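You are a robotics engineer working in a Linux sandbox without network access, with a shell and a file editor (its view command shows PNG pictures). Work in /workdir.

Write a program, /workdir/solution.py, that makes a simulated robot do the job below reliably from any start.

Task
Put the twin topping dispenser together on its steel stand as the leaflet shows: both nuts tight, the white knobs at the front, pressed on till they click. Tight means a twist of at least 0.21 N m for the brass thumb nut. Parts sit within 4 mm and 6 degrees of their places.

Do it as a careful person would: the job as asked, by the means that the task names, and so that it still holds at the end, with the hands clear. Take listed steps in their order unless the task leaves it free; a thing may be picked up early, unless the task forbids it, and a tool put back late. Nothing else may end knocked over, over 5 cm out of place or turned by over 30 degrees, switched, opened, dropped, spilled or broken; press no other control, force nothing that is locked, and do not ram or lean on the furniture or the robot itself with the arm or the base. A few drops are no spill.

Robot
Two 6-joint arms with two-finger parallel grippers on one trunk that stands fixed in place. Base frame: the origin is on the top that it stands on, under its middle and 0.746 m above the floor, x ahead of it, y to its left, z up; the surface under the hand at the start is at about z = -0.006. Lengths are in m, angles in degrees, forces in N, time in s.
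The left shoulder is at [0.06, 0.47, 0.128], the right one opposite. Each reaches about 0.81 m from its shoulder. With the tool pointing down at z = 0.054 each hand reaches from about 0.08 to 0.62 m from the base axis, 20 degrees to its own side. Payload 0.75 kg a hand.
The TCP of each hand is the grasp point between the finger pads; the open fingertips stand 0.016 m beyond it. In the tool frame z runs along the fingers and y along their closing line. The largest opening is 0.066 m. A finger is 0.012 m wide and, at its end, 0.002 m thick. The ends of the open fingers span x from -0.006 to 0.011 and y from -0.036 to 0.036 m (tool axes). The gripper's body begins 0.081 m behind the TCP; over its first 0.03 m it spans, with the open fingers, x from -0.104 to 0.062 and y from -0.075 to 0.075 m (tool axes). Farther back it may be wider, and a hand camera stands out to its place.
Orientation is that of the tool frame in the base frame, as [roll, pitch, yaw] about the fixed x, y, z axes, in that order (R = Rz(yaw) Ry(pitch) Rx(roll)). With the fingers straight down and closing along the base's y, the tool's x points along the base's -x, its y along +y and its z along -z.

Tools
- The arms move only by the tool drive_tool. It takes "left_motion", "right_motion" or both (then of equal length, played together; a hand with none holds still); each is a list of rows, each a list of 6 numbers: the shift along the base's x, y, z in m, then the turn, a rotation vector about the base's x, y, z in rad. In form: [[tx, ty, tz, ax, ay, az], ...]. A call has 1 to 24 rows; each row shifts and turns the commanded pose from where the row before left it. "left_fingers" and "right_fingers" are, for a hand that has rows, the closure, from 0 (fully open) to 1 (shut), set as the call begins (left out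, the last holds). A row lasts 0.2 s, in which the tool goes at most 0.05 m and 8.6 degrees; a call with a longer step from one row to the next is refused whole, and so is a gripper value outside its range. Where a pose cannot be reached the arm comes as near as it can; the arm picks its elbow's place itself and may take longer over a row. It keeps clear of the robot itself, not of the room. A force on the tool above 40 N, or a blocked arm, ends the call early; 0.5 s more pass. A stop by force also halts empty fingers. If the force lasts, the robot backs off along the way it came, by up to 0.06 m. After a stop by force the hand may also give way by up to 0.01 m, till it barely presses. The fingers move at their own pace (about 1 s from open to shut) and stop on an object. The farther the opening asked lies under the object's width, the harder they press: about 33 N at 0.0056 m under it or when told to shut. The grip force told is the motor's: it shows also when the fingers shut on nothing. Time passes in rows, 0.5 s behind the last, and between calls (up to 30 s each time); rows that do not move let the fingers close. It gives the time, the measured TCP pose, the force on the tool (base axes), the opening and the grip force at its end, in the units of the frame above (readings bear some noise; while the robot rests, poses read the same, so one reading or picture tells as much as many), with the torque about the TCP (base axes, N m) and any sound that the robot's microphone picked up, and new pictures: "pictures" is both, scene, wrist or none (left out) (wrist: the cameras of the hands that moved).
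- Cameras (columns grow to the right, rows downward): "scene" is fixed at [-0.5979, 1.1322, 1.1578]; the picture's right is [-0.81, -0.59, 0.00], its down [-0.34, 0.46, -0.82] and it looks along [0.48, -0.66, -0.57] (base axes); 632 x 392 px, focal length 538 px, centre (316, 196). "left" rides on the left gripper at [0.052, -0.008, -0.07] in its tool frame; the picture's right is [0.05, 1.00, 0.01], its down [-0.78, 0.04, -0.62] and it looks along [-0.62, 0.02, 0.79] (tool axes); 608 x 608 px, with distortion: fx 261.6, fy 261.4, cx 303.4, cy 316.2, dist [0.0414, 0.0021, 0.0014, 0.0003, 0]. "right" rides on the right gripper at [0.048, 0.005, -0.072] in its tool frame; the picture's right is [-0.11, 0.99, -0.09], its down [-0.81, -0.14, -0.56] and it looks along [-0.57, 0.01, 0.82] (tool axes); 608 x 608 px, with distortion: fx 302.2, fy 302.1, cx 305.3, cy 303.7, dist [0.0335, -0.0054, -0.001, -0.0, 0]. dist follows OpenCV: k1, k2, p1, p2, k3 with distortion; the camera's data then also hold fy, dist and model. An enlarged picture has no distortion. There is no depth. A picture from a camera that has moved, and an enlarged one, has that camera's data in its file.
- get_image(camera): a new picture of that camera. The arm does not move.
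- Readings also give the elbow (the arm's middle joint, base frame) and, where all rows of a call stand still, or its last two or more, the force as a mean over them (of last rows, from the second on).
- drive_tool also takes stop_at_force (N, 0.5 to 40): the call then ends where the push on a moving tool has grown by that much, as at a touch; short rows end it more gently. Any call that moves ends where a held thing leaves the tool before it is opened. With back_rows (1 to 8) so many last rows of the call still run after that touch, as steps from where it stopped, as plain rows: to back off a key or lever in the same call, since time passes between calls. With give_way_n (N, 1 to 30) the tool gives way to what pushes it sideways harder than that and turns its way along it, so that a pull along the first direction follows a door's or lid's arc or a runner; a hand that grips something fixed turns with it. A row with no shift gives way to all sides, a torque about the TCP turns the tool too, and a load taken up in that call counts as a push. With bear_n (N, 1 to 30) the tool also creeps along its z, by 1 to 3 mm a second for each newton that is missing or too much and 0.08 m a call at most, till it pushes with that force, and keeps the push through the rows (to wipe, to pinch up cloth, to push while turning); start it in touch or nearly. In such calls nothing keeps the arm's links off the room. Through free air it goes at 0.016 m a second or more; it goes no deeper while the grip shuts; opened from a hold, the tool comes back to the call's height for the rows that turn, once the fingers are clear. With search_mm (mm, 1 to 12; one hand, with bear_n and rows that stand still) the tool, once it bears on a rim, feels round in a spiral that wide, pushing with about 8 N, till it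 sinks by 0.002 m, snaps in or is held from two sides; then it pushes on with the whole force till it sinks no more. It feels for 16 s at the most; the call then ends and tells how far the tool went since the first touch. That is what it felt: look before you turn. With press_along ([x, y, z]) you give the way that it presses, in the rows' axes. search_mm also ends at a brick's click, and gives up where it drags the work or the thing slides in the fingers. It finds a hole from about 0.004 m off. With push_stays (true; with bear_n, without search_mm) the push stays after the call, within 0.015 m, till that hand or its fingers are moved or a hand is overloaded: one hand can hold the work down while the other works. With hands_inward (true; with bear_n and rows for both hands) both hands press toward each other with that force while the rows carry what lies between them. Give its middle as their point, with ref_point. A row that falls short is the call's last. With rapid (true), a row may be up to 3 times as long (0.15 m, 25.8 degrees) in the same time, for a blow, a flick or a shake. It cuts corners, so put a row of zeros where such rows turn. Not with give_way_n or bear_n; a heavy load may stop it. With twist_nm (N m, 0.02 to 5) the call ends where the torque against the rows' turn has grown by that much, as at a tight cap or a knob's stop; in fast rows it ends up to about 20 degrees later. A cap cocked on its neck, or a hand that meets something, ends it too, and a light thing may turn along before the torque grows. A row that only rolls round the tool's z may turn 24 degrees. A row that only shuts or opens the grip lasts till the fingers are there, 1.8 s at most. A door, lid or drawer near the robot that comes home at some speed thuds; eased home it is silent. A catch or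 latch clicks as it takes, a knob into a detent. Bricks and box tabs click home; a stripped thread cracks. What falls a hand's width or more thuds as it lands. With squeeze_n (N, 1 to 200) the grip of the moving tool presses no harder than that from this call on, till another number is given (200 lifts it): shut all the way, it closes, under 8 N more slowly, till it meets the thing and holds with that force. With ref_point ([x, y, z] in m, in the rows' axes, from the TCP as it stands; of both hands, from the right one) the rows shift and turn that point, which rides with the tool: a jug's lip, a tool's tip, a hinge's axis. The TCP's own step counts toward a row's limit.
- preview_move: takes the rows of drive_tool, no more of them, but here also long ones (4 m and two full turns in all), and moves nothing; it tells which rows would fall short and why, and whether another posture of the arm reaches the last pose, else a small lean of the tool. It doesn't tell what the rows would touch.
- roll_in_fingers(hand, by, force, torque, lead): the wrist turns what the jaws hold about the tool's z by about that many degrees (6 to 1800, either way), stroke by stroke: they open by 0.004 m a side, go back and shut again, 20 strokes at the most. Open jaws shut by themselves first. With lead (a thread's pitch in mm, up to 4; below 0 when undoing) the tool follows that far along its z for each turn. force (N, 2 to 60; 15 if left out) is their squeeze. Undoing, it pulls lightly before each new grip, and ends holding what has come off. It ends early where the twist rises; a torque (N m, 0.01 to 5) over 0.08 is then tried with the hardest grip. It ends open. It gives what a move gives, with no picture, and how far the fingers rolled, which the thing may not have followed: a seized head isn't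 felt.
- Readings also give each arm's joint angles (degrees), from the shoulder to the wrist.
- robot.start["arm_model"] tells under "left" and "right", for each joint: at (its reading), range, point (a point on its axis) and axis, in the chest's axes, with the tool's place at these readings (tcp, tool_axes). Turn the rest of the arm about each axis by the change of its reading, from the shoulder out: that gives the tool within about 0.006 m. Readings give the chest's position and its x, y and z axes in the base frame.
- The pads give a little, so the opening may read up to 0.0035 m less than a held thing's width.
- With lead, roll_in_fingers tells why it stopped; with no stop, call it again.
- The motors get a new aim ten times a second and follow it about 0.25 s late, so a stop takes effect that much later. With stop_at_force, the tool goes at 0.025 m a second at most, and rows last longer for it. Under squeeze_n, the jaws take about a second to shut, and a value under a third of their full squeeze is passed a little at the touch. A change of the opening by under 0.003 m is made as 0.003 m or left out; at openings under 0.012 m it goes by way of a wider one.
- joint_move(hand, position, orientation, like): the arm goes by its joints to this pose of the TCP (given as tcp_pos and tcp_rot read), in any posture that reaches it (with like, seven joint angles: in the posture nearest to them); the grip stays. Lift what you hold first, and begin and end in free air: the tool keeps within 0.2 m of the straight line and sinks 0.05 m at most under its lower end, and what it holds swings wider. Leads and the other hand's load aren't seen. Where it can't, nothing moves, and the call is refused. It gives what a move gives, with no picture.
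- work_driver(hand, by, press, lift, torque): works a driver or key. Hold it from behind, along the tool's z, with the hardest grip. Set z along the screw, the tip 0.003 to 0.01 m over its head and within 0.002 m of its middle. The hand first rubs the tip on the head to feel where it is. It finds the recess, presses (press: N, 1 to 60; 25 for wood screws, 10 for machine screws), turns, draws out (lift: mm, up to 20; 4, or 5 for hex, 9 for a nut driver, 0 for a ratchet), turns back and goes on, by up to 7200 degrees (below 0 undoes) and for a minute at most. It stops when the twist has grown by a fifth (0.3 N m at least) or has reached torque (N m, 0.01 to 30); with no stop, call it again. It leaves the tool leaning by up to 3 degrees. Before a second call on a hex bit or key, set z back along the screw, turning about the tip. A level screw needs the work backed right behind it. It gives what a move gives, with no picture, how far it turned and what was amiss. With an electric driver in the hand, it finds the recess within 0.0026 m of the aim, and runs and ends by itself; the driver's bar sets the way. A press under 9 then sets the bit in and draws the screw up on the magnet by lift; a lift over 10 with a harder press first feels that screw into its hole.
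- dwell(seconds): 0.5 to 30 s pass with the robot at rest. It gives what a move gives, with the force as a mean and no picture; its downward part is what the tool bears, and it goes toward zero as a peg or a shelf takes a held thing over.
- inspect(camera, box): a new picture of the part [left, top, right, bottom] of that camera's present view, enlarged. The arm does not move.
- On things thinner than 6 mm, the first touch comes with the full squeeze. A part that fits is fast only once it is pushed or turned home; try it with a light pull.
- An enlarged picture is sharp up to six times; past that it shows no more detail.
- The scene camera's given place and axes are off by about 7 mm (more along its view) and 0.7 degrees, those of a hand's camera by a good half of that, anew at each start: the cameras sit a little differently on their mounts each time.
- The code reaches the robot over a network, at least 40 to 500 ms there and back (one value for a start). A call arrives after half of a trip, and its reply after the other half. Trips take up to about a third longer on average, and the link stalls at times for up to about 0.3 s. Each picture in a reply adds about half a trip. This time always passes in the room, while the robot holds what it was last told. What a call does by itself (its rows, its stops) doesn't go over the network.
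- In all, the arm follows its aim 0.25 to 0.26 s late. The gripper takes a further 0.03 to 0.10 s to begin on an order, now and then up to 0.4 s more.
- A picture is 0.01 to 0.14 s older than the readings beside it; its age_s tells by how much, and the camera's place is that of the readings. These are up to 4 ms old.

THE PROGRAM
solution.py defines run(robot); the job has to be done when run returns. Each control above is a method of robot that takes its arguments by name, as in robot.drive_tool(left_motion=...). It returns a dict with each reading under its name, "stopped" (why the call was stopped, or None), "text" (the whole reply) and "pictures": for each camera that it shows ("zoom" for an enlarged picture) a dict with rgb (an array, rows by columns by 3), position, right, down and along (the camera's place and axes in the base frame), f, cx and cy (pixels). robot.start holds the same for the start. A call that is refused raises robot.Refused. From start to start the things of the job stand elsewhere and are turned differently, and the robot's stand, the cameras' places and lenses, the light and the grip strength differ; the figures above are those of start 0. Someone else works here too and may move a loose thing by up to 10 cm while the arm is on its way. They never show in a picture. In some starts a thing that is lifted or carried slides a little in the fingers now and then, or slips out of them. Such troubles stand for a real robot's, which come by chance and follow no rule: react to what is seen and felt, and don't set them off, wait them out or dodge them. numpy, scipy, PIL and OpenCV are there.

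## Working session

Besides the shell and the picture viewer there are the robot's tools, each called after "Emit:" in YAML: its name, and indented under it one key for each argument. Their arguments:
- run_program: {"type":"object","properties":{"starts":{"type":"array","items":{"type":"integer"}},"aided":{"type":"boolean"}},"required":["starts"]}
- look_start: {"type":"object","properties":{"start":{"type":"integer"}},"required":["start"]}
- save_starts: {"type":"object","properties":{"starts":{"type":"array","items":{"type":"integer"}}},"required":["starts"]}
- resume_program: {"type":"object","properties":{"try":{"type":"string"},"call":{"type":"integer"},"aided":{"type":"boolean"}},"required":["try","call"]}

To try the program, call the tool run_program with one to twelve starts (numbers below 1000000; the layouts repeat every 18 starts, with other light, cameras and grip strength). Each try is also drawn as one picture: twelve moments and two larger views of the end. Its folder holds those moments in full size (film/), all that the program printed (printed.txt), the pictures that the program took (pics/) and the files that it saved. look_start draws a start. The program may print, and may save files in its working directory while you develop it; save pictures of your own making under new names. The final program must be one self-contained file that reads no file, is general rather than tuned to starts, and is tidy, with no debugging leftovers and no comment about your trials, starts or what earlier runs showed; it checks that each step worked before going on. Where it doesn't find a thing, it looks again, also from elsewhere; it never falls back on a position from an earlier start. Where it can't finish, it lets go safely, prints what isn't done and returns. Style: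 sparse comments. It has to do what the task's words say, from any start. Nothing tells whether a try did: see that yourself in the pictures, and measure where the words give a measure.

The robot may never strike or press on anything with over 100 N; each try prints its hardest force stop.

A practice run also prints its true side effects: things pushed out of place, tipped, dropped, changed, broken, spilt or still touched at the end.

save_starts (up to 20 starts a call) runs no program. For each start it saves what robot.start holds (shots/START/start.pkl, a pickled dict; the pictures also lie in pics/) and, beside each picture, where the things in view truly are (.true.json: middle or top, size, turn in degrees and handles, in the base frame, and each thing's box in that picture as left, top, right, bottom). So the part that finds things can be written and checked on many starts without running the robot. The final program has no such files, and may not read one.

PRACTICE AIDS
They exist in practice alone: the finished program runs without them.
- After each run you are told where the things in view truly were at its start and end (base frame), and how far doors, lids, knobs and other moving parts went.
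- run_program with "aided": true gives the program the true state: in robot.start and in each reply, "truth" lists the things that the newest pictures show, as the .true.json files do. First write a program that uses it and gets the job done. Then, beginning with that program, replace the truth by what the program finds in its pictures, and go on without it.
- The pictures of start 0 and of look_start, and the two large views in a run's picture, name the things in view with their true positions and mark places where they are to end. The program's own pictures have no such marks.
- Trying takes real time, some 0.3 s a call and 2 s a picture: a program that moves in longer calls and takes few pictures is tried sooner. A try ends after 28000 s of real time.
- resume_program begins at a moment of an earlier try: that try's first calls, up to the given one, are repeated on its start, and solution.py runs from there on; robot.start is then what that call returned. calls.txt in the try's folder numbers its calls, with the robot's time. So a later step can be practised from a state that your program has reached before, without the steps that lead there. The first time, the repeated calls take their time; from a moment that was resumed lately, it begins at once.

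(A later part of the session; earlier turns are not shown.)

```bash
cd /workdir && cat src/45_find.py
```

```text
# ---------------------------------------------------------------- finding things on the table

COUNTS = {"bridge": 1, "dish": 1, "wheel": 2, "nut": 2, "knob": 2, "lid": 2, "chute": 2, "hopper": 2}
# brightness, redness and blueness against the table's, each with its spread
COLOURS = {"table": ((0, 0, 0), (0.25, 0.04, 0.035)),
           "stand": ((0.45, 0.1, 0.08), (0.35, 0.09, 0.09)),
           "leaflet": ((0.3, 0.09, 0.05), (0.3, 0.09, 0.09)),
           "knob": ((0.55, 0.11, 0.08), (0.25, 0.09, 0.09)),
           "bridge": ((-0.4, -0.04, 0.4), (0.45, 0.15, 0.12)),
           "dish": ((-0.75, 0.09, 0.12), (0.45, 0.09, 0.09)),
           "lid": ((-0.6, 0.09, 0.12), (0.45, 0.09, 0.09)),
           "chute": ((-0.65, 0.05, 0.13), (0.45, 0.09, 0.09)),
           "hopper": ((-0.25, 0.05, 0.12), (0.3, 0.07, 0.07)),
           "wheel": ((-0.45, 1.05, 0.1), (0.5, 0.25, 0.22)),
           "nut": ((-0.3, 0.28, -0.8), (0.4, 0.22, 0.22))}
FAINT, SURE, CLEAR = 0.24, 0.36, 0.46
SCALES = np.arange(0.89, 1.135, 0.01).round(2)
REST_HEIGHTS = {"bridge": 11.4, "knob": 4.8}
# roll and pitch, in degrees, with which a part can lie on the table after a fall
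TUMBLED = {"bridge": [(0, 0)], "knob": [(0, 0), (0, 90)], "nut": [(0, 90), (180, 0)],
           "chute": [(90, 0), (0, 90), (67.4, 0), (0, 71.6), (180, 0)], "hopper": [(91.9, 0), (0, 90), (0, 72), (180, 0)]}


def lying(shape, roll=0, pitch=0, height=0):
    """The pose of a shape that rests at a height, with its middle over the origin."""
    T = turn(x=roll * DEG, y=pitch * DEG)
    return shift(*-apply(T, shape.middle)[:2], height - apply(T, shape.corners)[:, 2].min()) @ T


def top_colours(views, table):
    """The table and what lies on it, seen from above in the terms of COLOURS; not a number where no view shows it."""
    grid, layers = level_grid(table + 18 * MM), []
    for view in views:
        pixels = view.project(grid)
        seen = view.shows(pixels, 2) & (sample(view.fingers, pixels) == 0) & (view.eye[2] - table > 0.5 * norm(grid - view.eye))
        layer = np.log(sample(view.rgb, pixels).astype(np.float32) + 8)
        if seen.any():
            green = layer[seen] @ [-1, 2, -1]
            layer -= np.median(layer[seen][green >= np.quantile(green, 0.3)], 0)
        layers.append(np.where(seen[..., None], layer, np.nan))
    layers = np.sort(layers, 0)
    median = np.take_along_axis(layers, (np.isfinite(layers).sum(0, keepdims=True) - 1) // 2, 0)[0]
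    colours = median @ np.array([[1 / 3, 1, 0], [1 / 3, -1, -1], [1 / 3, 0, 1]])
    colours[..., 0] = np.maximum(colours[..., 0], -0.9)
    return colours


def table_area(colours):
    bare = cv2.morphologyEx(np.uint8(norm(colours / COLOURS["table"][1]) < 2), cv2.MORPH_OPEN, np.ones((5, 5)))
    patches = cv2.findContours(bare, cv2.RETR_EXTERNAL, cv2.CHAIN_APPROX_SIMPLE)[0]
    inner = [p for p in patches if cv2.contourArea(p) > 300 and np.abs(TOP_Y[0] + CELL * p[..., 0]).min() < 0.45]
    top = cv2.fillConvexPoly(np.zeros_like(bare), cv2.convexHull(np.concatenate(inner)), 1) if inner else bare
    return cv2.dilate(top, np.ones((15, 15)))


def likeness(colours, kind):
    own, table = (np.exp(-0.5 * norm((colours - COLOURS[k][0]) / COLOURS[k][1]) ** 2) for k in (kind, "table"))
    return np.nan_to_num(own / (own + table + 0.1)).astype(np.float32)


def stamp(image, corners, origin, value):
    """Fills the ground under these corners in a map of the table."""
    cells = np.round((corners[:, :2] - origin) / CELL).astype(np.int32)
    return cv2.fillConvexPoly(image, cv2.convexHull(cells[:, ::-1].copy()), value)


def spots(like, corners, count):
    """The places and headings where a map of likeness best has the shape of these corners."""
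    corners = corners[corners[:, 2] < 0.045]
    half = int(norm(corners[:, :2]).max() / CELL) + 6
    best, headings = np.full(like.shape, -1.0), np.zeros(like.shape)
    for angle in np.arange(-90, 90, 3 if half > 38 else 15) * DEG:
        inside = stamp(np.zeros((2 * half + 1,) * 2, np.float32), apply(turn(z=angle), corners), -half * CELL, 1)
        around = cv2.dilate(inside, np.ones((9, 9))) - inside
        score = cv2.filter2D(like, -1, inside / inside.sum() - 0.6 * around / around.sum(), borderType=cv2.BORDER_CONSTANT)
        best, headings = np.maximum(best, score), np.where(score > best, angle, headings)
    grid = level_grid(0)
    for _ in range(count):
        peak = np.unravel_index(best.argmax(), best.shape)
        if best[peak] < 0.12:
            return
        yield grid[peak][:2], headings[peak]
        best[norm(grid - grid[peak]) < 0.035] = -1


def edge_field(view):
    """The picture's edges as their doubled directions, spread over a few pixels."""
    if view.field is None:
        dx, dy = (cv2.Sobel(view.tones, cv2.CV_32F, *order, scale=0.25) for order in ((1, 0), (0, 1)))
        doubled = np.stack([(dx * dx - dy * dy).sum(2), 2 * (dx * dy).sum(2)], -1)
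        slope = np.sqrt(norm(doubled))
        strength = np.maximum(slope - view.grain, 0)
        clearness = strength / (cv2.dilate(strength, np.ones((5, 5))) + 2 * view.grain + 4)
        view.field = blur(unit(doubled) * clearness[..., None], 1.0)
    return view.field


def slide(body, views, reach):
    """Shifts a body over the table to where its outline best meets the edges, and tells how well."""
    steps = np.arange(-reach, reach + MM, 2 * MM)
    shifts = np.stack(np.meshgrid(steps, steps), -1).reshape(-1, 2).astype(np.float32)
    total, count = np.zeros(len(shifts)), 10
    for view in views:
        outline = Outline(view, body, gap=6)
        if outline:
            points = outline.points()[:, None]
            motion = (view.project(points + np.eye(3)[:2] * MM) - view.project(points)).astype(np.float32) / MM
            x, y = outline.across.T
            field = sample(edge_field(view), outline.pixels[:, None].astype(np.float32) + shifts @ motion)
            total += np.einsum("psk,kp->s", field, np.float32([x * x - y * y, 2 * x * y]))
            count += len(outline)
    body.pose = shift(*shifts[total.argmax()]) @ body.pose
    return total.max() / count


def headings_to_try(kind, shape, lie, guess):
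    if kind in ("stand", "bridge", "dish"):
        return guess + np.arange(-5, 6) * DEG
    if abs(lie[2, :3] @ ROUND_ABOUT.get(kind, (0, 0, 0))) > 0.99:
        return [0]
    whole = np.pi if abs(lie[2, 2]) > 0.99 and kind != "wheel" else 2 * np.pi
    return np.arange(0, whole, 5 * MM / norm(apply(lie, shape.corners)[:, :2]).max())


def best_fitting(trials, views, others, reach, rough_views=4):
    """The one of these roughly placed bodies that the views bear out best."""
    def fitted(body):
        if views and not body.agreement:
            fit({body: LYING}, views, others, 2 * MM, 0.5 * MM)
            body.agreement = agreement(body, views, others)
        return body.agreement

    def beside(body, x=0, y=0, angle=0):
        return Body(body.kind, body.shape, stepped(body.pose, np.r_[x, y, level - body.pose[2, 3], 0, 0, angle]))

    level = trials[0].pose[2, 3]
    best = max(sorted(trials, key=lambda body: -slide(body, views[:rough_views], reach))[:4], key=fitted)
    turned = [beside(best, angle=arc * MM / best.shape.radius) for arc in range(-2, 3)]
    best = max(best, max(turned, key=lambda body: slide(body, views, 0.012)), key=fitted)
    if FAINT < best.agreement < CLEAR:
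        steps = [7 * MM * direction(heading(best.pose) + quarter * np.pi / 2, 0)[:2] for quarter in range(4)]
        best = max(best, *(beside(best, *step) for step in steps), key=fitted)
    return best


def overlaps(body, other):
    return (norm(body.middle - other.middle) < 0.025
            or gap_between((body.shape, body.placed), (other.shape, other.placed), MM) < -3 * MM)


def candidates(kind, shape, lie, like, count, views, others):
    """Bodies that lie this way, fitted at the likeliest spots till so many are clearly seen."""
    clear = []
    for place, guess in spots(like, apply(lie, shape.corners), 12):
        if len(clear) < count and all(norm(place - b.middle[:2]) > 0.75 * shape.radius for b in clear):
            trials = [Body(kind, shape, shift(*place) @ turn(z=angle) @ lie) for angle in headings_to_try(kind, shape, lie, guess)]
            near = best_views(trials[0], views, others + clear, 7)
            body = best_fitting(trials, near, others + clear, np.clip(shape.radius / 3, 0.014, 0.04))
            if near and not any(overlaps(body, other) for other in others + clear):
                clear += [body] * int(body.agreement > CLEAR)
                yield body


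def try_tilted(body, views, others):
    """Takes a body to lean on something if it then fits clearly better."""
    twin, pivot = copy.copy(body), shift(*body.middle)
    tilts = [turn(*rise / body.shape.radius * direction(bearing * DEG, 0)) for rise in (0.01, 0.02, 0.03) for bearing in range(0, 360, 45)]
    refit(twin, [pivot @ tilt @ inv(pivot) @ body.pose for tilt in tilts], views, others)
    twin.agreement = agreement(twin, views, others)
    if twin.agreement > max(CLEAR, body.agreement + 0.08):
        body.pose, body.agreement = twin.pose, twin.agreement


def find(rig, kind, count, colours, views, tumbled=False):
    """Up to so many bodies of a kind that are not known yet."""
    shape, like = shape_of(kind, rig.scale), likeness(colours, kind) * table_area(colours)
    for taken, pose in rig.fixtures + [(b.shape, b.placed) for b in rig.bodies]:
        corners = apply(pose, taken.corners)
        if corners[:, 2].min() < rig.table + 0.045:
            stamp(like, corners[corners[:, 2] < rig.table + 0.045], (TOP_X[0], TOP_Y[0]), 0)
    ways = [(0, 0, REST_HEIGHTS.get(kind, 0) * MM * rig.scale)] + TUMBLED.get(kind, []) * tumbled
    options = [body for way in ways
               for body in candidates(kind, shape, shift(z=rig.table) @ lying(shape, *way), like, count, views, rig.bodies)]
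    options.sort(key=lambda body: -body.agreement)
    if tumbled and options and options[0].agreement < CLEAR:
        for body in options[:4]:
            try_tilted(body, best_views(body, views, rig.bodies, 7), rig.bodies)
    log("rated", kind, [(round(b.agreement, 2), fmt(b.middle), round(b.pose[2, 2], 2)) for b in options[:4]]) if tumbled and kind != "nut" else None
    found = []
    for body in sorted(options, key=lambda b: -b.agreement - 0.03 * (b.pose[2, 2] > 0.99)):
        if body.agreement > SURE and all(norm(body.middle - b.middle) > max(0.75 * shape.radius, 0.025) for b in found):
            found.append(body)
    return found[:count]


def bored_end(knob, view):
    """Toward which end of its x a knob is open, told by whether the end in view has a dark middle."""
    end = np.sign(apply(inv(knob.pose), view.eye)[0])
    rings = apply(ALONG_X, np.array([circle(radius, 13 * end) for radius in (3, 11.5)]) * knob.shape.high[0] / 13)
    middle, rim = np.median(sample(view.rgb, view.project(apply(knob.pose, rings))).mean(2), 1)
    log("bore", middle / rim, end)
    return end if middle < 0.88 * rim else -end


def rough_scale(table, colours, views):
    """The scale that the dispenser's parts share."""
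    scores = np.zeros(len(SCALES))
    for kind in ("stand", "bridge"):
        shape = shape_of(kind, 1.0)
        for place, guess in spots(likeness(colours, kind), shape.corners, 1):
            level = shift(*place, table + REST_HEIGHTS.get(kind, 0) * MM)
            trials = [Body(kind, shape, level @ turn(z=angle)) for angle in guess + np.arange(-5, 6) * DEG]
            near = best_views(trials[0], views, [], 4)
            pose = max(trials, key=lambda body: slide(body, near, 0.036)).pose
            scores += [slide(Body(kind, shape_of(kind, scale), pose), near, 0.036) for scale in SCALES]
    return SCALES[scores.argmax()]


def find_leaflet(table, colours, views, stand):
    """The board with the leaflet, found by the long white edge at its foot."""
    white = stamp(likeness(colours, "leaflet"), apply(stand.pose, 1.1 * stand.shape.corners), (TOP_X[0], TOP_Y[0]), 0)
    edges = np.maximum(white - np.roll(white, 6, 0), 0) * (level_grid(0)[..., 0] > 0.3)
    for place, guess in spots(edges * table_area(colours), Shape([box(6, 205, 1)]).corners, 1):
        trials = [Body("leaflet", shape_of("leaflet", scale), shift(*place, table) @ turn(z=guess + angle) @ shift(0.085 * scale))
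                  for scale in SCALES for angle in np.linspace(-1.5, 1.5, 4) * DEG]
        near = best_views(trials[len(trials) // 2], views, [], 7)
        yield best_fitting(trials, near, [], 0.024, len(near))


def find_rest(knobs, table, views, others):
    """The wooden rest on which the knobs lie, across it or lengthwise."""
    trials = [Body("rest", shape_of("rest", scale), shift(*knob.pose[:2, 3], table)
                   @ turn(z=heading(knob.pose) + (quarter + angle) * DEG) @ shift(0.036 * scale))
              for knob in knobs[:1] for quarter in range(0, 360, 90) for angle in range(-12, 13, 4) for scale in SCALES[3:-5:2]]
    if trials:
        return best_fitting(trials, best_views(knobs[0], views, others, 7), others, 0.01)


def growth(bodies, views, others):
    """By what factor the pictures show these bodies larger than their shapes."""
    moment, weight = 0.0, 1e-9
    for body, view in itertools.product(bodies, views):
        outline = Outline(view, body, others)
        if outline:
            miss, trust = outline.search(5).misses(2)
            effect = np.sum(outline.gradients() * (outline.points() - body.pose[:3, 3]), 1)
            moment, weight = moment + trust @ (effect * miss), weight + trust @ effect ** 2
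    return 1 + moment / weight
```

```bash
cd /workdir && cat src/10_geom.py src/20_views.py
```

```text
"""Assembles the twin topping dispenser: dish, bridge, nuts, chutes, wheels, hoppers, knobs, lids."""
import collections
import contextlib
import copy
import functools
import itertools

import cv2
import numpy as np
from scipy.sparse import csr_matrix
from scipy.sparse.csgraph import dijkstra
from scipy.spatial import ConvexHull
from scipy.spatial.transform import Rotation

MM = 1e-3
DEG = np.pi / 180


class Failed(Exception):
    """A step did not work."""


class Lost(Failed):
    """A body is not where it was thought to be."""

    def __init__(self, body, how):
        super().__init__(f"a {body.kind} {how}")
        self.body = body


# ---------------------------------------------------------------- poses

def shift(x=0.0, y=0.0, z=0.0):
    T = np.eye(4)
    T[:3, 3] = x, y, z
    return T


def turn(x=0.0, y=0.0, z=0.0):
    T = np.eye(4)
    T[:3, :3] = cv2.Rodrigues(np.array([x, y, z], float))[0]
    return T


def inv(T):
    out = np.eye(4)
    out[:3, :3] = T[:3, :3].T
    out[:3, 3] = -T[:3, 3] @ T[:3, :3]
    return out


def apply(T, points):
    return np.asarray(points) @ T[:3, :3].T + T[:3, 3]


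def between(A, B):
    """Shift and rotation vector that lead from pose A to pose B."""
    return np.r_[B[:3, 3] - A[:3, 3], Rotation.from_matrix(B[:3, :3] @ A[:3, :3].T).as_rotvec()]


def stepped(T, step):
    out = turn(*step[3:6]) @ T
    out[:3, 3] = T[:3, 3] + step[:3]
    return out


def apart(A, B):
    step = between(A, B)
    return norm(step[:3]), norm(step[3:])


def heading(T):
    return np.arctan2(T[1, 0], T[0, 0])


def direction(bearing, rise):
    return np.array([np.cos(bearing) * np.cos(rise), np.sin(bearing) * np.cos(rise), np.sin(rise)])


def norm(v):
    return np.sqrt(np.sum(np.square(v), axis=-1))


def unit(v):
    return v / np.maximum(norm(v), 1e-12)[..., None]


UP = np.array([0.0, 0.0, 1.0])
DOWN = turn(y=np.pi)


# ---------------------------------------------------------------- arm model

UPPER_ARM = np.array([0.0595, 0.0, 0.3])
FOREARM = 0.3
WRIST_TO_TCP = 0.1997
JOINT_LOW = np.array([-168, -98, 30, -168, 12, -168]) * DEG
JOINT_HIGH = np.array([168, 67, 170, 168, 122, 168]) * DEG
JOINT_MARGIN = np.array([6, 6, 12, 6, 7, 6]) * DEG
# spread of the joint offsets, of the camera's pose on its bracket and of the pose of the arm's foot
ERROR_SPREAD = np.r_[np.array([0.7, 0.7, 0.7, 2, 2, 4]) * DEG, np.repeat([4 * MM, 0.3 * DEG, 2 * MM, 0.2 * DEG], 3)]


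def read_pose(reply, side):
    T = shift(*reply[side + "_tcp_pos"])
    T[:3, :3] = Rotation.from_euler("xyz", reply[side + "_tcp_rot"], degrees=True).as_matrix()
    return T


def camera_pose(picture):
    T = shift(*picture["position"])
    u, _, v = np.linalg.svd(np.array([picture["right"], picture["down"], picture["along"]]).T)
    T[:3, :3] = u @ v
    return T


class Chain:
    """Kinematics of one arm, with the errors of its joint readings and of its camera's place."""

    def __init__(self, side, start):
        self.side = side
        model = start["arm_model"][side]
        self.shoulder = np.add(model["point"][1], start["chest position"])
        self.out = np.sign(self.shoulder[1])
        mirrored = np.sign(model["axis"][0][2])
        self.signs = np.array([mirrored, 1, 1, mirrored, 1, mirrored])
        self.bracket = inv(read_pose(start, side)) @ camera_pose(start["pictures"][side])
        self.set_errors(np.zeros(18))

    def set_errors(self, errors):
        self.errors, self.offsets = errors, errors[:6]
        self.mount = stepped(self.bracket, errors[6:12])
        self.foot = stepped(shift(*self.shoulder), errors[12:]) @ shift(*-self.shoulder)

    def actual(self, q):
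        """Where the tool truly is at these joint readings."""
        return self.foot @ self.forward(q + self.offsets)

    def readings(self, T):
        """The joint readings at which the tool truly has this pose."""
        return self.inverse(inv(self.foot) @ T) - self.offsets

    def frames(self, q):
        upper = shift(*self.shoulder) @ turn(z=q[0]) @ turn(y=q[1])
        fore = upper @ shift(*UPPER_ARM) @ turn(y=q[2])
        wrist = fore @ shift(z=FOREARM) @ turn(z=q[3])
        return upper, fore, wrist, wrist @ turn(y=q[4]) @ turn(z=q[5]) @ shift(z=WRIST_TO_TCP)

    def forward(self, q):
        return self.frames(q)[3]

    def jacobian(self, q, point):
        upper, fore, wrist, tool = (T[:3] for T in self.frames(q))
        axes = np.array([[0, 0, 1], upper[:, 1], fore[:, 1], fore[:, 2], wrist[:, 1], tool[:, 2]])
        pivots = np.array([upper[:, 3]] * 2 + [fore[:, 3]] + [wrist[:, 3]] * 3)
        return np.r_[np.cross(axes, point - pivots).T, axes.T]

    def inverse(self, T):
        """Joint angles for tool poses; the arm is stretched toward a pose that is too far."""
        w = T[..., :3, 3] - T[..., :3, 2] * WRIST_TO_TCP - self.shoulder
        length, kink = norm(UPPER_ARM), np.arctan2(UPPER_ARM[0], UPPER_ARM[2])
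        bend = np.arccos(np.clip((norm(w) ** 2 - length ** 2 - FOREARM ** 2) / (2 * length * FOREARM), -1, 1))
        q0 = np.arctan2(w[..., 1], w[..., 0])
        q1 = (np.arctan2(norm(w[..., :2]), w[..., 2]) - kink
              - np.arctan2(FOREARM * np.sin(bend), length + FOREARM * np.cos(bend)))
        level = (T[..., 0, :3] + 1j * T[..., 1, :3]) * np.exp(-1j * q0)[..., None]
        pitched = (T[..., 2, :3] + 1j * level.real) * np.exp(-1j * (q1 + bend + kink))[..., None]
        x, y, z = pitched.imag, level.imag, pitched.real
        return np.stack([q0, q1, bend + kink, np.arctan2(y[..., 2], x[..., 2]),
                         np.arccos(np.clip(z[..., 2], -1, 1)), np.arctan2(z[..., 1], -z[..., 0])], -1)

    def strain(self, T):
        """How awkward tool poses are for the arm; infinite where they are out of reach."""
        q = self.readings(T)
        leeway = np.minimum(q - JOINT_LOW, JOINT_HIGH - q)
        cost = 3 * np.exp(-leeway / JOINT_MARGIN).sum(-1) + norm(q[..., [3, 5]] / 2.5) ** 2
        return np.where(leeway.min(-1) > 2 * DEG, cost, np.inf)
# ---------------------------------------------------------------- pictures and self-calibration

TOP_X, TOP_Y = (-0.10, 0.76), (-0.64, 0.64)
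CELL = 2 * MM


class View:
    """A hand camera's picture, with the state of both arms when it was taken."""

    def __init__(self, picture, arm, arms, reply):
        self.rgb = np.ascontiguousarray(picture["rgb"])
        self.size = np.array(self.rgb.shape[1::-1])
        self.focal = np.array([picture["f"], picture.get("fy", picture["f"])])
        self.centre = np.array([picture["cx"], picture["cy"]]) - 0.5
        self.dist = np.array(picture.get("dist", np.zeros(5)), float)
        self.arm = arm
        self.joints = {a: a.inverse(read_pose(reply, a.side)) for a in arms}
        self.joints[arm] = arm.inverse(camera_pose(picture) @ inv(arm.bracket))
        self.widths = {a: reply[a.side + "_gripper_width"] for a in arms}
        self.tones = blur(32 * np.sqrt(self.rgb.astype(np.float32) + 20), 0.6)
        self.grain = 1.3 * float(np.median(norm(self.tones[::3, 2::3] - self.tones[::3, :-2:3]))) + 0.5
        self.field = None
        self.place()

    def place(self):
        self.tools = {a: a.actual(q) for a, q in self.joints.items()}
        self.pose = self.tools[self.arm] @ self.arm.mount
        self.fingers = robot_mask(self)
        self.links = [body for a in self.joints
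                      for body in robot_bodies(a, self.joints[a], self.widths[a])[3 * (a is self.arm):]]

    def seen_from(self, pose):
        other = copy.copy(self)
        other.pose = pose
        return other

    @property
    def eye(self):
        return self.pose[:3, 3]

    def project(self, points):
        c = (points - self.eye) @ self.pose[:3, :3]
        depth = np.maximum(c[..., 2], 1e-3)
        x, y = c[..., 0] / depth, c[..., 1] / depth
        k1, k2, p1, p2, _ = self.dist
        r2 = np.minimum(x * x + y * y, 4.5)
        gain = 1 + k1 * r2 + k2 * r2 * r2 + np.clip(2 * (p1 * y + p2 * x), -0.1, 0.1)
        return np.stack([x * gain + p2 * r2, y * gain + p1 * r2], -1) * self.focal + self.centre

    def shows(self, pixels, margin=0):
        return ((pixels >= margin) & (pixels <= self.size - 1 - margin)).all(-1)

    def pixel_size(self, point):
        return max((point - self.eye) @ self.pose[:3, 2], 0.02) / self.focal[0]


def sample(image, pixels):
    pixels = np.clip(pixels, -9999, 9999).astype(np.float32)
    return cv2.remap(image, pixels[..., 0], pixels[..., 1], cv2.INTER_LINEAR, borderMode=cv2.BORDER_REPLICATE)


def blur(image, sigma):
    return cv2.GaussianBlur(image, (0, 0), sigma)


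def level_grid(z, cell=CELL, xs=TOP_X, ys=TOP_Y):
    x, y = np.meshgrid(np.arange(*xs, cell), np.arange(*ys, cell), indexing="ij")
    return np.stack([x, y, np.full_like(x, z)], -1)


def top_texture(view, table):
    """The table's faint pattern as seen from above, and where this view shows it."""
    grid = level_grid(table)
    pixels = view.project(grid)
    height, distance = view.eye[2] - table, norm(grid - view.eye)
    grey = np.log(view.rgb.astype(np.float32).mean(2) + 5)
    flat = sample(blur(grey, max(0.3, 0.45 * CELL * view.focal[0] / height)), pixels)
    pattern = blur(flat, 0.8) - blur(flat, 2.5)
    usable = view.shows(pixels, 2) & (sample(view.fingers, pixels) == 0)
    usable &= (np.abs(pattern) < 0.06) & (height > 0.4 * distance) & (distance < 0.7)
    usable = cv2.erode(usable.astype(np.float32), np.ones((5, 5)))
    return pattern * usable, usable


def vertex_offset(before, peak, after):
    return 0.5 * (before - after) / np.minimum(before - 2 * peak + after, -1e-9)


def texture_matches(views, table, reach):
    """Pairs of rays from two views that meet at the same spot of the table."""
    half, stride = 11, 16
    textures = [top_texture(v, table) for v in views]
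    cover = np.array([cv2.blur(usable, (2 * half + 1,) * 2)[::stride, ::stride] for _, usable in textures])
    grid, wide, matches = level_grid(table), half + reach, []
    for a, b in itertools.product(range(3, cover.shape[1] - 3), range(3, cover.shape[2] - 3)):
        row, col = a * stride, b * stride
        for i, j in itertools.combinations(np.flatnonzero(cover[:, a, b] > 0.85), 2):
            patch = textures[i][0][row - half:row + half + 1, col - half:col + half + 1]
            field = textures[j][0][row - wide:row + wide + 1, col - wide:col + wide + 1]
            fit = cv2.matchTemplate(field, patch, cv2.TM_CCOEFF_NORMED)
            _, best, _, (u, v) = cv2.minMaxLoc(fit)
            if 0.66 < best < 0.9999 and 0 < min(u, v) and max(u, v) < 2 * reach:
                move = [v - reach + vertex_offset(*fit[v - 1:v + 2, u]), u - reach + vertex_offset(*fit[v, u - 1:u + 2]), 0]
                matches.append(np.r_[i, j, apply(inv(views[i].pose), grid[row, col]),
                                     apply(inv(views[j].pose), grid[row, col] + CELL * np.array(move))])
    return np.array(matches).reshape(-1, 8)


def calibration_step(views, arms, table, matches, scatter):
    poses = np.array([v.pose for v in views])
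    effect = np.zeros((len(views), 6, 37))
    for i, v in enumerate(views):
        first = 18 * arms.index(v.arm)
        effect[i, :, first:first + 6] = v.arm.jacobian(v.joints[v.arm] + v.arm.offsets, v.eye)
        effect[i, :, first + 6:first + 12] = np.kron(np.eye(2), v.tools[v.arm][:3, :3])
        effect[i, :, first + 12:first + 18] = np.eye(6)
        effect[i, :3, first + 15:first + 18] = np.cross(np.eye(3), v.eye - v.arm.shoulder).T
    effect[:, 2, 36] = -1
    gap, slope = 0, 0
    for k, sign in enumerate((1, -1)):
        i = matches[:, k].astype(int)
        ray = np.einsum("nab,nb->na", poses[i, :3, :3], matches[:, 2 + 3 * k:5 + 3 * k])
        ray *= ((table - poses[i, 2, 3]) / ray[:, 2])[:, None]
        slide = np.concatenate([np.tile(np.eye(2), (len(i), 1, 1)), -(ray[:, :2] / ray[:, 2:])[..., None]], 2)
        gap = gap + sign * (poses[i, :2, 3] + ray[:, :2])
        slope = slope + sign * np.concatenate([slide, np.cross(ray[:, None], slide)], 2) @ effect[i]
    weight = np.repeat(1 / (1 + (norm(gap) / scatter) ** 2) ** 2, 2) / max(scatter, 2 * MM) ** 2
    slope = slope.reshape(-1, 37)
    stiffness = np.r_[ERROR_SPREAD, ERROR_SPREAD, 0.02] ** -2
    state = np.r_[arms[0].errors, arms[1].errors, table]
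    state -= np.linalg.solve(slope.T * weight @ slope + np.diag(stiffness),
                             slope.T @ (weight * gap.ravel()) + stiffness * state)
    arms[0].set_errors(state[:18])
    arms[1].set_errors(state[18:36])
    for v in views:
        v.place()
    return state[36], int((norm(gap) < MM).sum())


def calibrate(views, arms, table=0.0):
    """Finds the arms' errors from the table's pattern, and tells the table's height."""
    agreeing = 0
    for reach, scatters in ((30, (60, 30, 15, 8, 4, 2)), (12, (10, 4, 2, 1)), (3, (1, 1))):
        matches = texture_matches(views, table, reach)
        for scatter in scatters if len(matches) else ():
            table, agreeing = calibration_step(views, arms, table, matches, scatter * MM)
    log("agreeing", agreeing)
    if agreeing < 150:
        raise Failed("the cameras could not be calibrated")
    return table
```

```bash
cd /workdir && cat src/30_shapes.py src/32_parts.py src/35_robot.py src/40_fit.py; cat dev/x_dev.py dev/x_full.py
```

```text
# ---------------------------------------------------------------- shapes

class Solid:
    """A convex body between two rings of corners, given in mm."""

    def __init__(self, low, high):
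        self.rings = np.array([low, high], float) * MM

    def moved(self, T):
        return Solid(*apply(T, self.rings) / MM)

    def planes(self):
        """Outward planes: the sides, then the two ends."""
        low, high = self.rings
        normals = np.r_[np.cross(np.roll(high, -1, 0) - low, high - np.roll(low, -1, 0)),
                        np.cross(self.rings, np.roll(self.rings, -1, 1)).sum(1)]
        normals /= norm(normals)[:, None]
        corners = self.rings.reshape(-1, 3)
        normals *= np.sign(np.sum(normals * (np.r_[low, self.rings[:, 0]] - corners.mean(0)), 1))[:, None]
        return np.c_[normals, -(corners @ normals.T).max(0)]

    def edges(self):
        """Start, end and the normals of the two faces of each edge."""
        low, high = self.rings
        normals = self.planes()[:, :3]
        sides = normals[:-2]
        ends = [(ring, np.roll(ring, -1, 0), sides, np.tile(n, (len(ring), 1))) for ring, n in zip(self.rings, normals[-2:])]
        return np.concatenate([np.stack(e, 1) for e in ends + [(low, high, sides, np.roll(sides, 1, 0))]])


def span(extent):
    return extent if np.ndim(extent) else (-extent, extent)


def rectangle(x, y, z):
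    (x0, x1), (y0, y1) = span(x), span(y)
    return [(x0, y0, z), (x1, y0, z), (x1, y1, z), (x0, y1, z)]


def rounded(x, y, z, radius):
    return [(sx * (x - radius) + radius * np.cos(a), sy * (y - radius) + radius * np.sin(a), z)
            for k, (sx, sy) in enumerate(((1, 1), (-1, 1), (-1, -1), (1, -1)))
            for a in (k + np.linspace(0, 1, 5)) * np.pi / 2]


def circle(radius, z, y=0.0):
    return [(radius * np.cos(a), y + radius * np.sin(a), z) for a in np.arange(24) * np.pi / 12]


def box(x, y, z):
    return Solid(*(rectangle(x, y, end) for end in span(z)))


def rod(radius, z, y=0.0):
    return Solid(*(circle(radius, end, y) for end in span(z)))


def hole(radius, z, facing, y=0.0, T=np.eye(4)):
    """The rim of a round hole in a face, as edges."""
    ring = apply(T, np.array(circle(radius, z, y)) * MM)
    normal = np.tile(T[:3, 2] * facing, (len(ring), 1))
    return np.stack([ring, np.roll(ring, -1, 0), normal, normal], 1)


def paired(*solids):
    return list(solids) + [s.moved(turn(z=np.pi)) for s in solids]


class Shape:
    """A union of solids, with points along the edges that a camera can see."""

    def __init__(self, solids, holes=(), scale=1.0, spacing=MM):
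        self.solids = [Solid(*s.rings * scale / MM) for s in solids]
        planes = [s.planes() for s in self.solids]
        self.planes = np.concatenate(planes)
        self.starts = np.cumsum([0] + [len(p) for p in planes[:-1]])
        self.corners = np.concatenate([s.rings.reshape(-1, 3) for s in self.solids])
        self.low, self.high = self.corners.min(0), self.corners.max(0)
        self.middle = (self.low + self.high) / 2
        self.radius = norm(self.corners - self.middle).max()
        self.edges = np.concatenate([s.edges() for s in self.solids] + [h * [[scale], [scale], [1], [1]] for h in holes])
        counts = np.ceil(norm(self.edges[:, 1] - self.edges[:, 0]) / spacing).astype(int)
        which = np.repeat(np.arange(len(counts)), counts)
        share = np.concatenate([(np.arange(n) + 0.5) / n for n in counts])
        a, b, n1, n2 = self.edges[which].transpose(1, 0, 2)
        points = a + (b - a) * share[:, None]
        bend = np.sum(n1 * n2, 1)
        beside = [self.depth(points + 0.12 * MM * d) < 0 for d in (unit(n1 - n2) + n1 / 4, unit(n2 - n1) + n2 / 4, unit(n1 + n2))]
        filled = np.sum(beside, 0)
        real = np.where(bend > 0.9, ~beside[2], (filled == 0) | (filled == 2))
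        self.which, self.share = which[real], share[real]
        self.points, self.tangents = points[real], unit(b - a)[real]
        self.normals = np.stack([n1, n2])[:, real]
        self.smooth = ((bend > 0.9) & (bend < 0.9999))[real]
        self.lengths = (norm(b - a) / counts[which])[real]
        pool = np.r_[self.corners[ConvexHull(self.corners).vertices], self.points]
        self.sparse = pool[np.unique(np.round(pool / (self.radius / 14 + MM)), axis=0, return_index=True)[1]]

    def depth(self, points):
        """Roughly the distance of points from the shape; below zero inside it."""
        heights = points @ self.planes[:, :3].T + self.planes[:, 3]
        return np.maximum.reduceat(heights, self.starts, axis=1).min(1)

    def hides(self, eye, points):
        """For each point and solid, whether the solid lies on the line of sight."""
        far = points @ self.planes[:, :3].T + self.planes[:, 3] + 0.08 * MM
        near = self.planes[:, :3] @ eye + self.planes[:, 3] + 0.08 * MM
        fall = near - far
        crossing = near / np.where(np.abs(fall) < 1e-12, 1e-12, fall)
        enters = np.maximum.reduceat(np.where(fall >= 0, crossing, 0), self.starts, axis=1)
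        leaves = np.minimum.reduceat(np.where(fall < 0, crossing, 1), self.starts, axis=1)
        return np.maximum(enters, 0) < np.minimum(leaves, 1)

    def facing(self, eye):
        front = np.sum(self.normals * (eye - self.points), 2) > 0
        return np.flatnonzero(np.where(self.smooth, front[0] != front[1], front.any(0)))
# ---------------------------------------------------------------- the dispenser's parts, in mm
# In a part's frame x runs from front to back, y along the bridge and z up.

ALONG_X = turn(y=np.pi / 2)
POST_Y, POST_TOP, STUD_TOP, WINDOW_Y = 125, 105, 125, 50


def wall(*rings):
    """A closed wall from the rings along which the corners of its cross section run."""
    rings = np.array(rings, float)
    return [Solid(rings[:, i - 1], rings[:, i]) for i in range(rings.shape[1])]


def bar(length, y, z, radius):
    """A bar along x with rounded edges."""
    ends = (rounded(np.ptp(z) / 2, np.ptp(span(y)) / 2, end, radius) for end in span(length))
    return Solid(*ends).moved(shift(0, np.mean(span(y)) * MM, np.mean(z) * MM) @ ALONG_X)


def stand_solids():
    across = turn(z=np.pi / 2)
    plate = [bar(56.7, 139.6, (0, 12.6), 3.1), bar(136.5, 59.8, (0, 12.6), 3.1).moved(across)]
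    ribs = paired(bar(69.6, (29.7, 33.6), (11, 16.8), 0.6).moved(across), bar(23.7, (86.5, 90.3), (11, 16.8), 0.6))
    post = [rod(7, (12, 103.4), POST_Y), Solid(circle(7, 103.4, POST_Y), circle(5.8, POST_TOP, POST_Y))]
    stud = [rod(3.95, (POST_TOP, 124), POST_Y), Solid(circle(3.95, 124, POST_Y), circle(2.9, STUD_TOP, POST_Y))]
    return plate + ribs + paired(*post, *stud), []


def dish_solids():
    def ring(inset, z):
        return rounded(28 - inset, 85 - inset, z, 8.5 - inset)

    foot = [ring(3.2 - 3 * np.sin(angle), 3 - 3 * np.cos(angle)) for angle in np.linspace(0, np.pi / 2, 5)]
    return [Solid(ring(2.3, 0.5), ring(2.3, 3))] + wall(*foot, ring(0.2, 19.8), ring(2.7, 19.8), ring(3.4, 0)), []


def bridge_solids():
    z = (0.15, 7.85)
    holes = [hole(4.6, end, facing, y) for y in (-POST_Y, POST_Y) for end, facing in zip(z, (-1, 1))]
    return [box(15.6, 31.4, z)] + paired(box((15.6, 27.9), 139.7, z), box(15.6, (68.6, 139.7), z)), holes


def nut_solids():
    solids = [rod(14.8, (4, 15.2)), Solid(circle(14.8, 15.2), circle(14, 16)), rod(9, (0, 4))]
    return solids, [hole(4.3, 16, 1), hole(4.3, 0, -1)]


def notched_tube(z, beside_notch):
    return paired(box(23, (25, 28), z), box((20, 23), (6.8, 25), z), box((20, 23), (-25, -6.8), z),
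                  box((20, 23), 6.8, beside_notch))


def chute_solids():
    floor = paired(box(20, (15, 25), (24, 27)), box((12, 20), 15, (24, 27)))
    spout = paired(box(15, (15, 18), (0, 24)), box((12, 15), 15, (0, 24)))
    return notched_tube((24, 54), (24, 46.5)) + floor + spout, []


def wheel_solids():
    paddles = [box(1, 22.5, 18).moved(turn(z=k * np.pi / 3)) for k in range(3)]
    shaft = [rod(6, (-44.5, 26)), Solid(circle(4.6, -46), circle(6, -44.5)), rod(9.9, 18)]
    return [s.moved(ALONG_X) for s in shaft + paddles], []


def hopper_solids():
    tabs = paired(box(20, (28.5, 31.5), (0, 18)), box((23.5, 26.5), (11, 25), (0, 18)),
                  box((23.5, 26.5), (-25, -11), (0, 18)))
    funnel = wall(rectangle(23, 28, 36), rectangle(48, 28, 66), rectangle(45, 25, 66), rectangle(20, 25, 36))
    top = paired(box(48, (25, 28), (66, 125)), box((45, 48), 25, (66, 125)))
    return notched_tube((10, 36), (15.5, 36)) + tabs + funnel + top, []


def knob_solids():
    solids = [rod(17.2, (-11, 13)), Solid(circle(15.2, -13), circle(17.2, -11))]
    return [s.moved(ALONG_X) for s in solids], [hole(7.75, 13, 1, T=ALONG_X)]


def lid_solids():
    return [box(43.7, 23.7, (0, 8)), box(49, 29, (8, 12)), box(18.5, 6, (12, 28))], []


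def rest_solids():
    return [box(60, 20, (0, 5))] + paired(box((19.5, 23.5), 20, (5, 9)), box((48.5, 52.5), 20, (5, 9))), []


def leaflet_solids():
    return [Solid(rectangle((-94, -91), 205, 0), rectangle((55, 58), 205, 259)), box((-91, 94), 205, (-2, -1))], []


SOLIDS = {"stand": stand_solids, "dish": dish_solids, "bridge": bridge_solids, "nut": nut_solids,
          "chute": chute_solids, "wheel": wheel_solids, "hopper": hopper_solids, "knob": knob_solids,
          "lid": lid_solids, "rest": rest_solids, "leaflet": leaflet_solids}
ROUND_ABOUT = {"nut": (0, 0, 1), "knob": (1, 0, 0)}


@functools.lru_cache(maxsize=64)
def shape_of(kind, scale):
    return Shape(*SOLIDS[kind](), scale)
FINGER = Shape([Solid(rectangle((-3, 6.3), (0, 2), 16), rectangle((-18, 26), (1, 19), -39)),
                Solid(rectangle((-18, 28), (1, 21), -39), rectangle((-21, 31), (1.5, 24), -48)),
                box((-21, 30), (1.5, 25), (-82, -48))])
PALM = Shape([box((-24, 28), 76, (-114, -80)), box((25, 66), 18, (-102, -76)), box(24, 28, (-215, -114)),
              box((-106, -20), 36, (-148, -100))])
LINK = Shape([box(28, 32, (-30, 325))])
FOOT = Shape([box((-200, 105), 108, (-10, 20)), rod(75, (20, 170))])
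# where the robot will not take a hand
KEEP_OUT = Shape([rod(118, (-10, 94)), rod(62, (94, 140))])
POLE = Shape([rod(54, (-10, 40)), Solid(circle(48, 40), circle(38, 92)),
              Solid(rectangle((-25, 22), 22, 92), rectangle((-330, -130), 30, 800))])


def robot_bodies(arm, joints, width):
    """Shapes and poses of the fingers, the palm, the forearm and the upper arm."""
    upper, fore, _, tool = (arm.foot @ T for T in arm.frames(joints + arm.offsets))
    return hand_bodies(tool, width) + [(LINK, fore), (LINK, upper)]


def hand_bodies(tool, width):
    return [(FINGER, tool @ shift(y=width / 2)), (FINGER, tool @ np.diag([1, -1, 1, 1]) @ shift(y=width / 2)), (PALM, tool)]


def robot_mask(view):
    """Where the camera's own fingers fill its picture."""
    mask = np.zeros(view.rgb.shape[:2], np.uint8)
    for shape, pose in hand_bodies(view.tools[view.arm], view.widths[view.arm])[:2]:
        points = apply(pose, shape.points)
        pixels = view.project(points[(points - view.eye) @ view.pose[:3, 2] > 0.01])
        cv2.fillConvexPoly(mask, cv2.convexHull(pixels.astype(np.int32)), 1)
    grow = 2 * int(0.014 * view.focal[0]) + 1
    return cv2.dilate(mask, np.ones((grow, grow), np.uint8))
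# ---------------------------------------------------------------- fitting shapes to edges

class Body:
    """A shape with a pose: in the base frame or, while an arm or another body holds it, in that one's frame."""

    def __init__(self, kind, shape, pose):
        self.kind, self.shape, self.pose = kind, shape, pose
        self.holder, self.agreement = None, 0.0

    @property
    def placed(self):
        return self.holder.placed @ self.pose if self.holder else self.pose

    @property
    def middle(self):
        return apply(self.placed, self.shape.middle)

    @property
    def fallen(self):
        return bool(self.placed[2, 2] < 0.9)

    def frame(self, view):
        return self.holder.pose_in(view) if self.holder else np.eye(4)

    def pose_in(self, view):
        return self.frame(view) @ self.pose

    def hand_to(self, holder):
        self.pose, self.holder = inv(holder.placed) @ self.placed if holder else self.placed, holder

    def stack(self):
        """This body and those that it rests on."""
        return [self] + (self.holder.stack() if isinstance(self.holder, Body) else [])


def hidden(eye, points, blockers):
    """Which points lie behind one of the (shape, pose) pairs."""
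    out = np.zeros(len(points), bool)
    rays = points - eye
    for shape, pose in blockers:
        middle = apply(pose, shape.middle) - eye
        nearest = np.clip(rays @ middle / np.sum(rays * rays, 1), 0, 1)[:, None] * rays
        near = np.flatnonzero(~out & (norm(nearest - middle) < shape.radius))
        if len(near):
            back = inv(pose)
            out[near] = shape.hides(apply(back, eye), apply(back, points[near])).any(1)
    return out


class Outline:
    """The edge points of a body that a view shows, and the picture's edges beside each."""

    def __init__(self, view, body, others=(), gap=3.5):
        self.view, self.body = view, body
        shape, pose = body.shape, body.pose_in(view)
        eye = apply(inv(pose), view.eye)
        index = shape.facing(eye)
        points = apply(pose, shape.points[index])
        pixels = view.project(points)
        along = view.project(apply(pose, shape.points[index] + shape.tangents[index] * 1e-4)) - pixels
        run = np.cumsum(norm(along) * shape.lengths[index] / 1e-4) // gap
        keep = np.flatnonzero((np.diff(run, prepend=-1) > 0) & view.shows(pixels, 5))
        if len(keep):
            keep = keep[sample(view.fingers, pixels[None, keep])[0] == 0]
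            keep = keep[~shape.hides(eye, shape.points[index[keep]]).any(1)]
            blockers = [(b.shape, b.pose_in(view)) for b in others if b is not body] + view.links
            keep = keep[~hidden(view.eye, points[keep], blockers)]
        self.index, self.pixels, self.along = index[keep], pixels[keep], unit(along[keep])
        self.across = self.along[:, ::-1] * [1, -1]
        self.pixel_size = view.pixel_size(apply(pose, shape.middle))

    def __len__(self):
        return len(self.index)

    def search(self, reach):
        """Finds the edges within so many pixels: their offsets across the outline, and their clearness from 0 to 1."""
        steps = np.arange(-reach - 2, reach + 3)
        spots = (self.pixels[:, None, None] + self.along[:, None, None] * np.arange(-2.4, 3, 1.6)[:, None, None]
                 + self.across[:, None, None] * steps[:, None])
        strips = sample(self.view.tones, spots.reshape(len(self), -1, 2)).reshape(len(self), 4, -1, 3).mean(1)
        slope = norm(strips[:, 2:] - strips[:, :-2])
        before, here, after = slope[:, :-2], slope[:, 1:-1], slope[:, 2:]
        strongest = cv2.dilate(slope, np.ones((1, 7)))[:, 1:-1]
        peak = (here > before) & (here >= after) & (here > 0.3 * strongest)
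        strength = np.maximum(here - self.view.grain, 0) * peak
        self.clearness = strength / (strength + 2 * self.view.grain + 4)
        self.offsets = steps[2:-2] + np.clip(vertex_offset(before, here, after), -0.5, 0.5)
        return self

    def points(self):
        return apply(self.body.pose_in(self.view), self.body.shape.points[self.index])

    def misses(self, tolerance):
        """Each point's distance to its likeliest edge, in pixels, and that edge's weight."""
        moved = np.sum((self.view.project(self.points()) - self.pixels) * self.across, 1)
        gaps = self.offsets - moved[:, None]
        likely = self.clearness * np.exp(-0.5 * (gaps / tolerance) ** 2)
        best = np.arange(len(self)), likely.argmax(1)
        return gaps[best], likely[best]

    def gradients(self):
        points = self.points()
        moved = self.view.project(points[:, None] + np.eye(3) * 1e-5) - self.view.project(points)[:, None]
        return np.sum(moved * self.across[:, None], 2) / 1e-5


VIEW_SPREAD = np.repeat([0.7 * MM, 0.12 * DEG], 3)
ADRIFT = np.repeat([3 * MM, 3 * DEG], 3)
LYING = np.array([20 * MM, 20 * MM, 0.7 * MM, 0.05 * DEG, 0.05 * DEG, 20 * DEG])


def fit(spreads, views, others=(), start=3 * MM, end=0.3 * MM, steady=True):
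    """Moves bodies till their outlines lie on the pictures' edges.

    Each body is tied to its present pose by its spread, given in the base frame. Unless the views are steady they are
    corrected as well, which makes the bodies' poses exact relative to each other.
    """
    bodies = list(spreads)
    stations = {}
    for view in views:
        stations.setdefault(view.joints[view.arm].round(3).tobytes(), []).append(view)
    stiffness = np.concatenate(list(spreads.values()) + [VIEW_SPREAD * (1e-3 if steady else 1)] * len(stations)) ** -2
    state = np.zeros(len(stiffness))
    for tolerance in np.geomspace(start, end, int(np.log2(start / end) * 1.3) + 2):
        outlines = []
        for (j, station), body in itertools.product(enumerate(stations.values(), len(bodies)), bodies):
            stack = [b for b in body.stack() if b in spreads]
            columns = np.concatenate([6 * i + np.arange(6) for i in [j, *map(bodies.index, stack)]])
            for outline in filter(None, (Outline(view, body, others) for view in station)):
                width = np.clip(tolerance / outline.pixel_size, 0.8, 16)
                outlines.append((outline.search(int(3 * width) + 2), width, stack, columns))
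        for _ in range(4):
            normal, pull = np.diag(stiffness), -stiffness * state
            for outline, width, stack, columns in outlines:
                view, points, slope = outline.view, outline.points(), outline.gradients()
                miss, weight = outline.misses(width)
                pivots = [view.eye] + [b.pose_in(view)[:3, 3] for b in stack]
                effect = np.hstack([np.c_[slope, np.cross(points - pivot, slope)] for pivot in pivots])
                effect[:, :6] *= -1
                weighted = effect.T * weight / (1.5 * width) ** 2
                normal[np.ix_(columns, columns)] += weighted @ effect
                pull[columns] += weighted @ miss
            steps = np.linalg.solve(normal, pull)
            state += steps
            steps = steps.reshape(-1, 6)
            for body, step in zip(bodies, steps):
                pose = body.pose_in(views[-1])
                axis = pose[:3, :3] @ ROUND_ABOUT.get(body.kind, (0, 0, 0))
                step[3:] -= axis * (axis @ step[3:])
                body.pose = inv(body.frame(views[-1])) @ stepped(pose, step)
            for station, step in zip(stations.values(), steps[len(bodies):]):
                for view in station:
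                    view.pose = stepped(view.pose, step)


def agreement(body, views, others=(), tolerance=0.6 * MM):
    """How much of a body's outline lies on edges of the pictures, from 0 to 1."""
    weights = [np.zeros(15)]
    for outline in filter(None, (Outline(view, body, others) for view in views)):
        width = np.clip(tolerance / outline.pixel_size, 0.9, 4)
        weights.append(outline.search(int(3 * width)).misses(width)[1])
    return np.concatenate(weights).mean()


def refit(body, guesses, views, others, good=0.52):
    """Fits a body from one guess of its pose after the other, till it fits well. Tells how well the best one does."""
    results = []

    def attempt(guess):
        body.pose = guess
        fit({body: ADRIFT}, views, others, 3.5 * MM, 0.5 * MM)
        results.append((agreement(body, views, others, 0.8 * MM), body.pose))
        return max(results, key=lambda result: result[0])

    for guess in guesses:
        score, body.pose = attempt(guess)
        if score > good:
            break
    # most of the dish's outline fits as well when it is shifted lengthwise
    for guess in [body.pose @ shift(y=y * MM) for y in (-7, 7) if body.kind == "dish"]:
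        score, body.pose = attempt(guess)
    log("refit", [round(r[0], 2) for r in results]) if len(results) > 1 else None
    return score


def best_views(body, views, others, count):
    shown = np.array([len(Outline(view, body, others)) for view in views])
    return [views[i] for i in np.argsort(-shown)[:count] if shown[i] > 0.25 * shown.max()]
import resource,pickle,time,os,sys,traceback
np.set_printoptions(suppress=True,linewidth=200,precision=2,legacy='1.25')
class Tap:
    def __init__(s,robot,n=0): s.r=robot; s.start=robot.start; s.Refused=robot.Refused; s.n=n; s.log=[]
    def __getattr__(s,name):
        def f(**k):
            s.n+=1; r=getattr(s.r,name)(**k); s.log+=[(name,dict(k),r)]*(s.n<40)
            x=' | '.join(l for l in r['text'].split('\n') if l and not l.startswith(('left_','right_','left joints','right joints','chest','time','stops so far')))
            if x and name not in('get_image','inspect'): log('  >',name,x[:400])
            return r
        return f
def fmt(x):
    if isinstance(x,np.ndarray) and x.shape==(6,): return '['+' '.join(f'{v:.1f}' for v in x[:3]/MM)+' | '+' '.join(f'{v:.1f}' for v in x[3:]/DEG)+']'
    if isinstance(x,np.ndarray) and x.shape==(3,): return '['+' '.join(f'{v:.1f}' for v in (x/MM if abs(x).max()<.7 else x))+']'
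    if isinstance(x,float): return f'{x:.3g}'
    return str(x)
def log(*a):
    print(TAP.n,*map(fmt,a),file=open('log.txt','a') if isinstance(TAP,Tap) else None)
    if isinstance(TAP,Tap) and str(a[0]) in('DONE','ERROR','LOST','FAILED'): print(TAP.n,*map(fmt,a))
def show(tag,views,bodies,size=450):
    ims=[]
    if not views: return
    for v in views:
        im=(255*(v.rgb[...,::-1]/255.)**.7).astype(np.uint8); P=[Outline(v,b,JOB.bodies,gap=3).pixels for b in bodies]; im=np.ascontiguousarray(im)
        for j,px in enumerate(P):
            for p in px: cv2.circle(im,tuple((p*16).astype(int)),6,(0,255,255) if j else (255,0,255),-1,cv2.LINE_AA,4)
        ims.append(cv2.resize(im[::-1,::-1],(608,608)))
    cv2.imwrite(f'v{TAP.n:03d}_{tag}.jpg',np.hstack(ims),[1,92])
    dump(f'v{TAP.n:03d}_{tag}.pkl',views,bodies)
def state(j):
    return dict(rests=[(s.high,p) for s,p in j.rests],n=TAP.n,table=j.table,scale=j.scale,arms=[(a.errors,(a.lags,a.rising,a.aim),a.bracket) for a in j.arms],reply={k:v for k,v in j.reply.items() if k!='pictures'},
      bodies=[(b.kind,round(b.shape.high[1]/shape_of(b.kind,1.).high[1],4),b.pose if isinstance(b.holder,Arm) else b.placed,isinstance(b.holder,Arm) and b.holder.side) for b in j.bodies],last=j.last_seen,kr=j.knob_rest and (round(j.knob_rest.shape.high[0]/.06,3),j.knob_rest.pose),agree=[b.agreement for b in j.bodies],built={k:j.bodies.index(b) for k,b in j.built.items()})
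def dump(f,views,bodies): pickle.dump((state(JOB),[v.raw for v in views],[JOB.bodies.index(b) for b in bodies if b in JOB.bodies]),open(f,'wb'))
def restore(j,s):
    j.table,j.scale=s['table'],s['scale']; A={a.side:a for a in j.arms}; j.reply=s['reply']; j.bodies=[]
    for a,(e,l,b) in zip(j.arms,s['arms']): a.bracket=b; a.set_errors(e); a.lags,a.rising,a.aim=l[:3]; a.read(j.reply)
    for k,sc,p,h in s['bodies']:
        b=Body(k,shape_of(k,sc),p); j.bodies.append(b)
        if h: b.holder=A[h]; A[h].held=b; A[h].held_width=A[h].width; A[h].grip=Grip(b.shape,inv(b.pose),A[h].width,0)
    for b,x in zip(j.bodies,s.get('agree',[.5]*99)): b.agreement=x
    j.last_seen=s.get('last',{}); j.knob_rest=s.get('kr') and Body('rest',shape_of('rest',s['kr'][0]),s['kr'][1])
    j.rests=[(Shape([box(*h/MM)]),p) for h,p in s.get('rests',[])]
    j.built={k:j.bodies[i] for k,i in s['built'].items()}
    j.stand=j.bodies[0]
    for k,b in j.built.items():
        if k[0]!='stand': b.hand_to(j.support(*k))
    j.lenses={a:View(j.robot.start['pictures'][a.side],a,j.arms,j.robot.start) for a in j.arms}
_vi=View.__init__
def _vinit(s,p,arm,arms,reply): _vi(s,p,arm,arms,reply); s.raw=(p,arm.side,{k:v for k,v in reply.items() if k!='pictures'})
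View.__init__=_vinit
def checkpoint(): pickle.dump(state(JOB),open(f'c{TAP.n}.pkl','wb')); log('checkpoint',round(time.time()-T0),'s cpu',round(time.process_time()),'MB',resource.getrusage(0).ru_maxrss//1024)
def begin(robot,resume=None):
    global TAP,JOB,T0
    T0=time.time(); TAP=Tap(robot)
    if robot.start.get('time',0)>1:
        d,n=resume; TAP.start=pickle.load(open(f'/workdir/runs/{d}/start.pkl','rb')); TAP.n=n
    pickle.dump(TAP.start,open('start.pkl','wb')); JOB=Job(TAP)
    if TAP.n:
        import glob; f=f'/workdir/runs/{d}/c{n}.pkl'
        restore(JOB,pickle.load(open(f,'rb')) if os.path.exists(f) else pickle.load(open(glob.glob(f'/workdir/runs/{d}/v{n:03d}*.pkl')[0],'rb'))[0])
    return JOB
def save_survey():
    L=[]
    for name,k,r in TAP.log:
        if name=='drive_tool': last=r
        if name=='get_image': L.append((k['camera'],r['pictures'][k['camera']],last))
    pickle.dump((TAP.start,L),open('log.pkl','wb'))
RESUME=None
def run(robot):
    job=begin(robot,RESUME)
    try:
        if not job.bodies: job.survey(); save_survey(); TAP.log=[]
        job.assemble(); job.withdraw(); log('DONE',job.report())
    except Exception: log('ERROR',traceback.format_exc()[-260:])
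    checkpoint()
```

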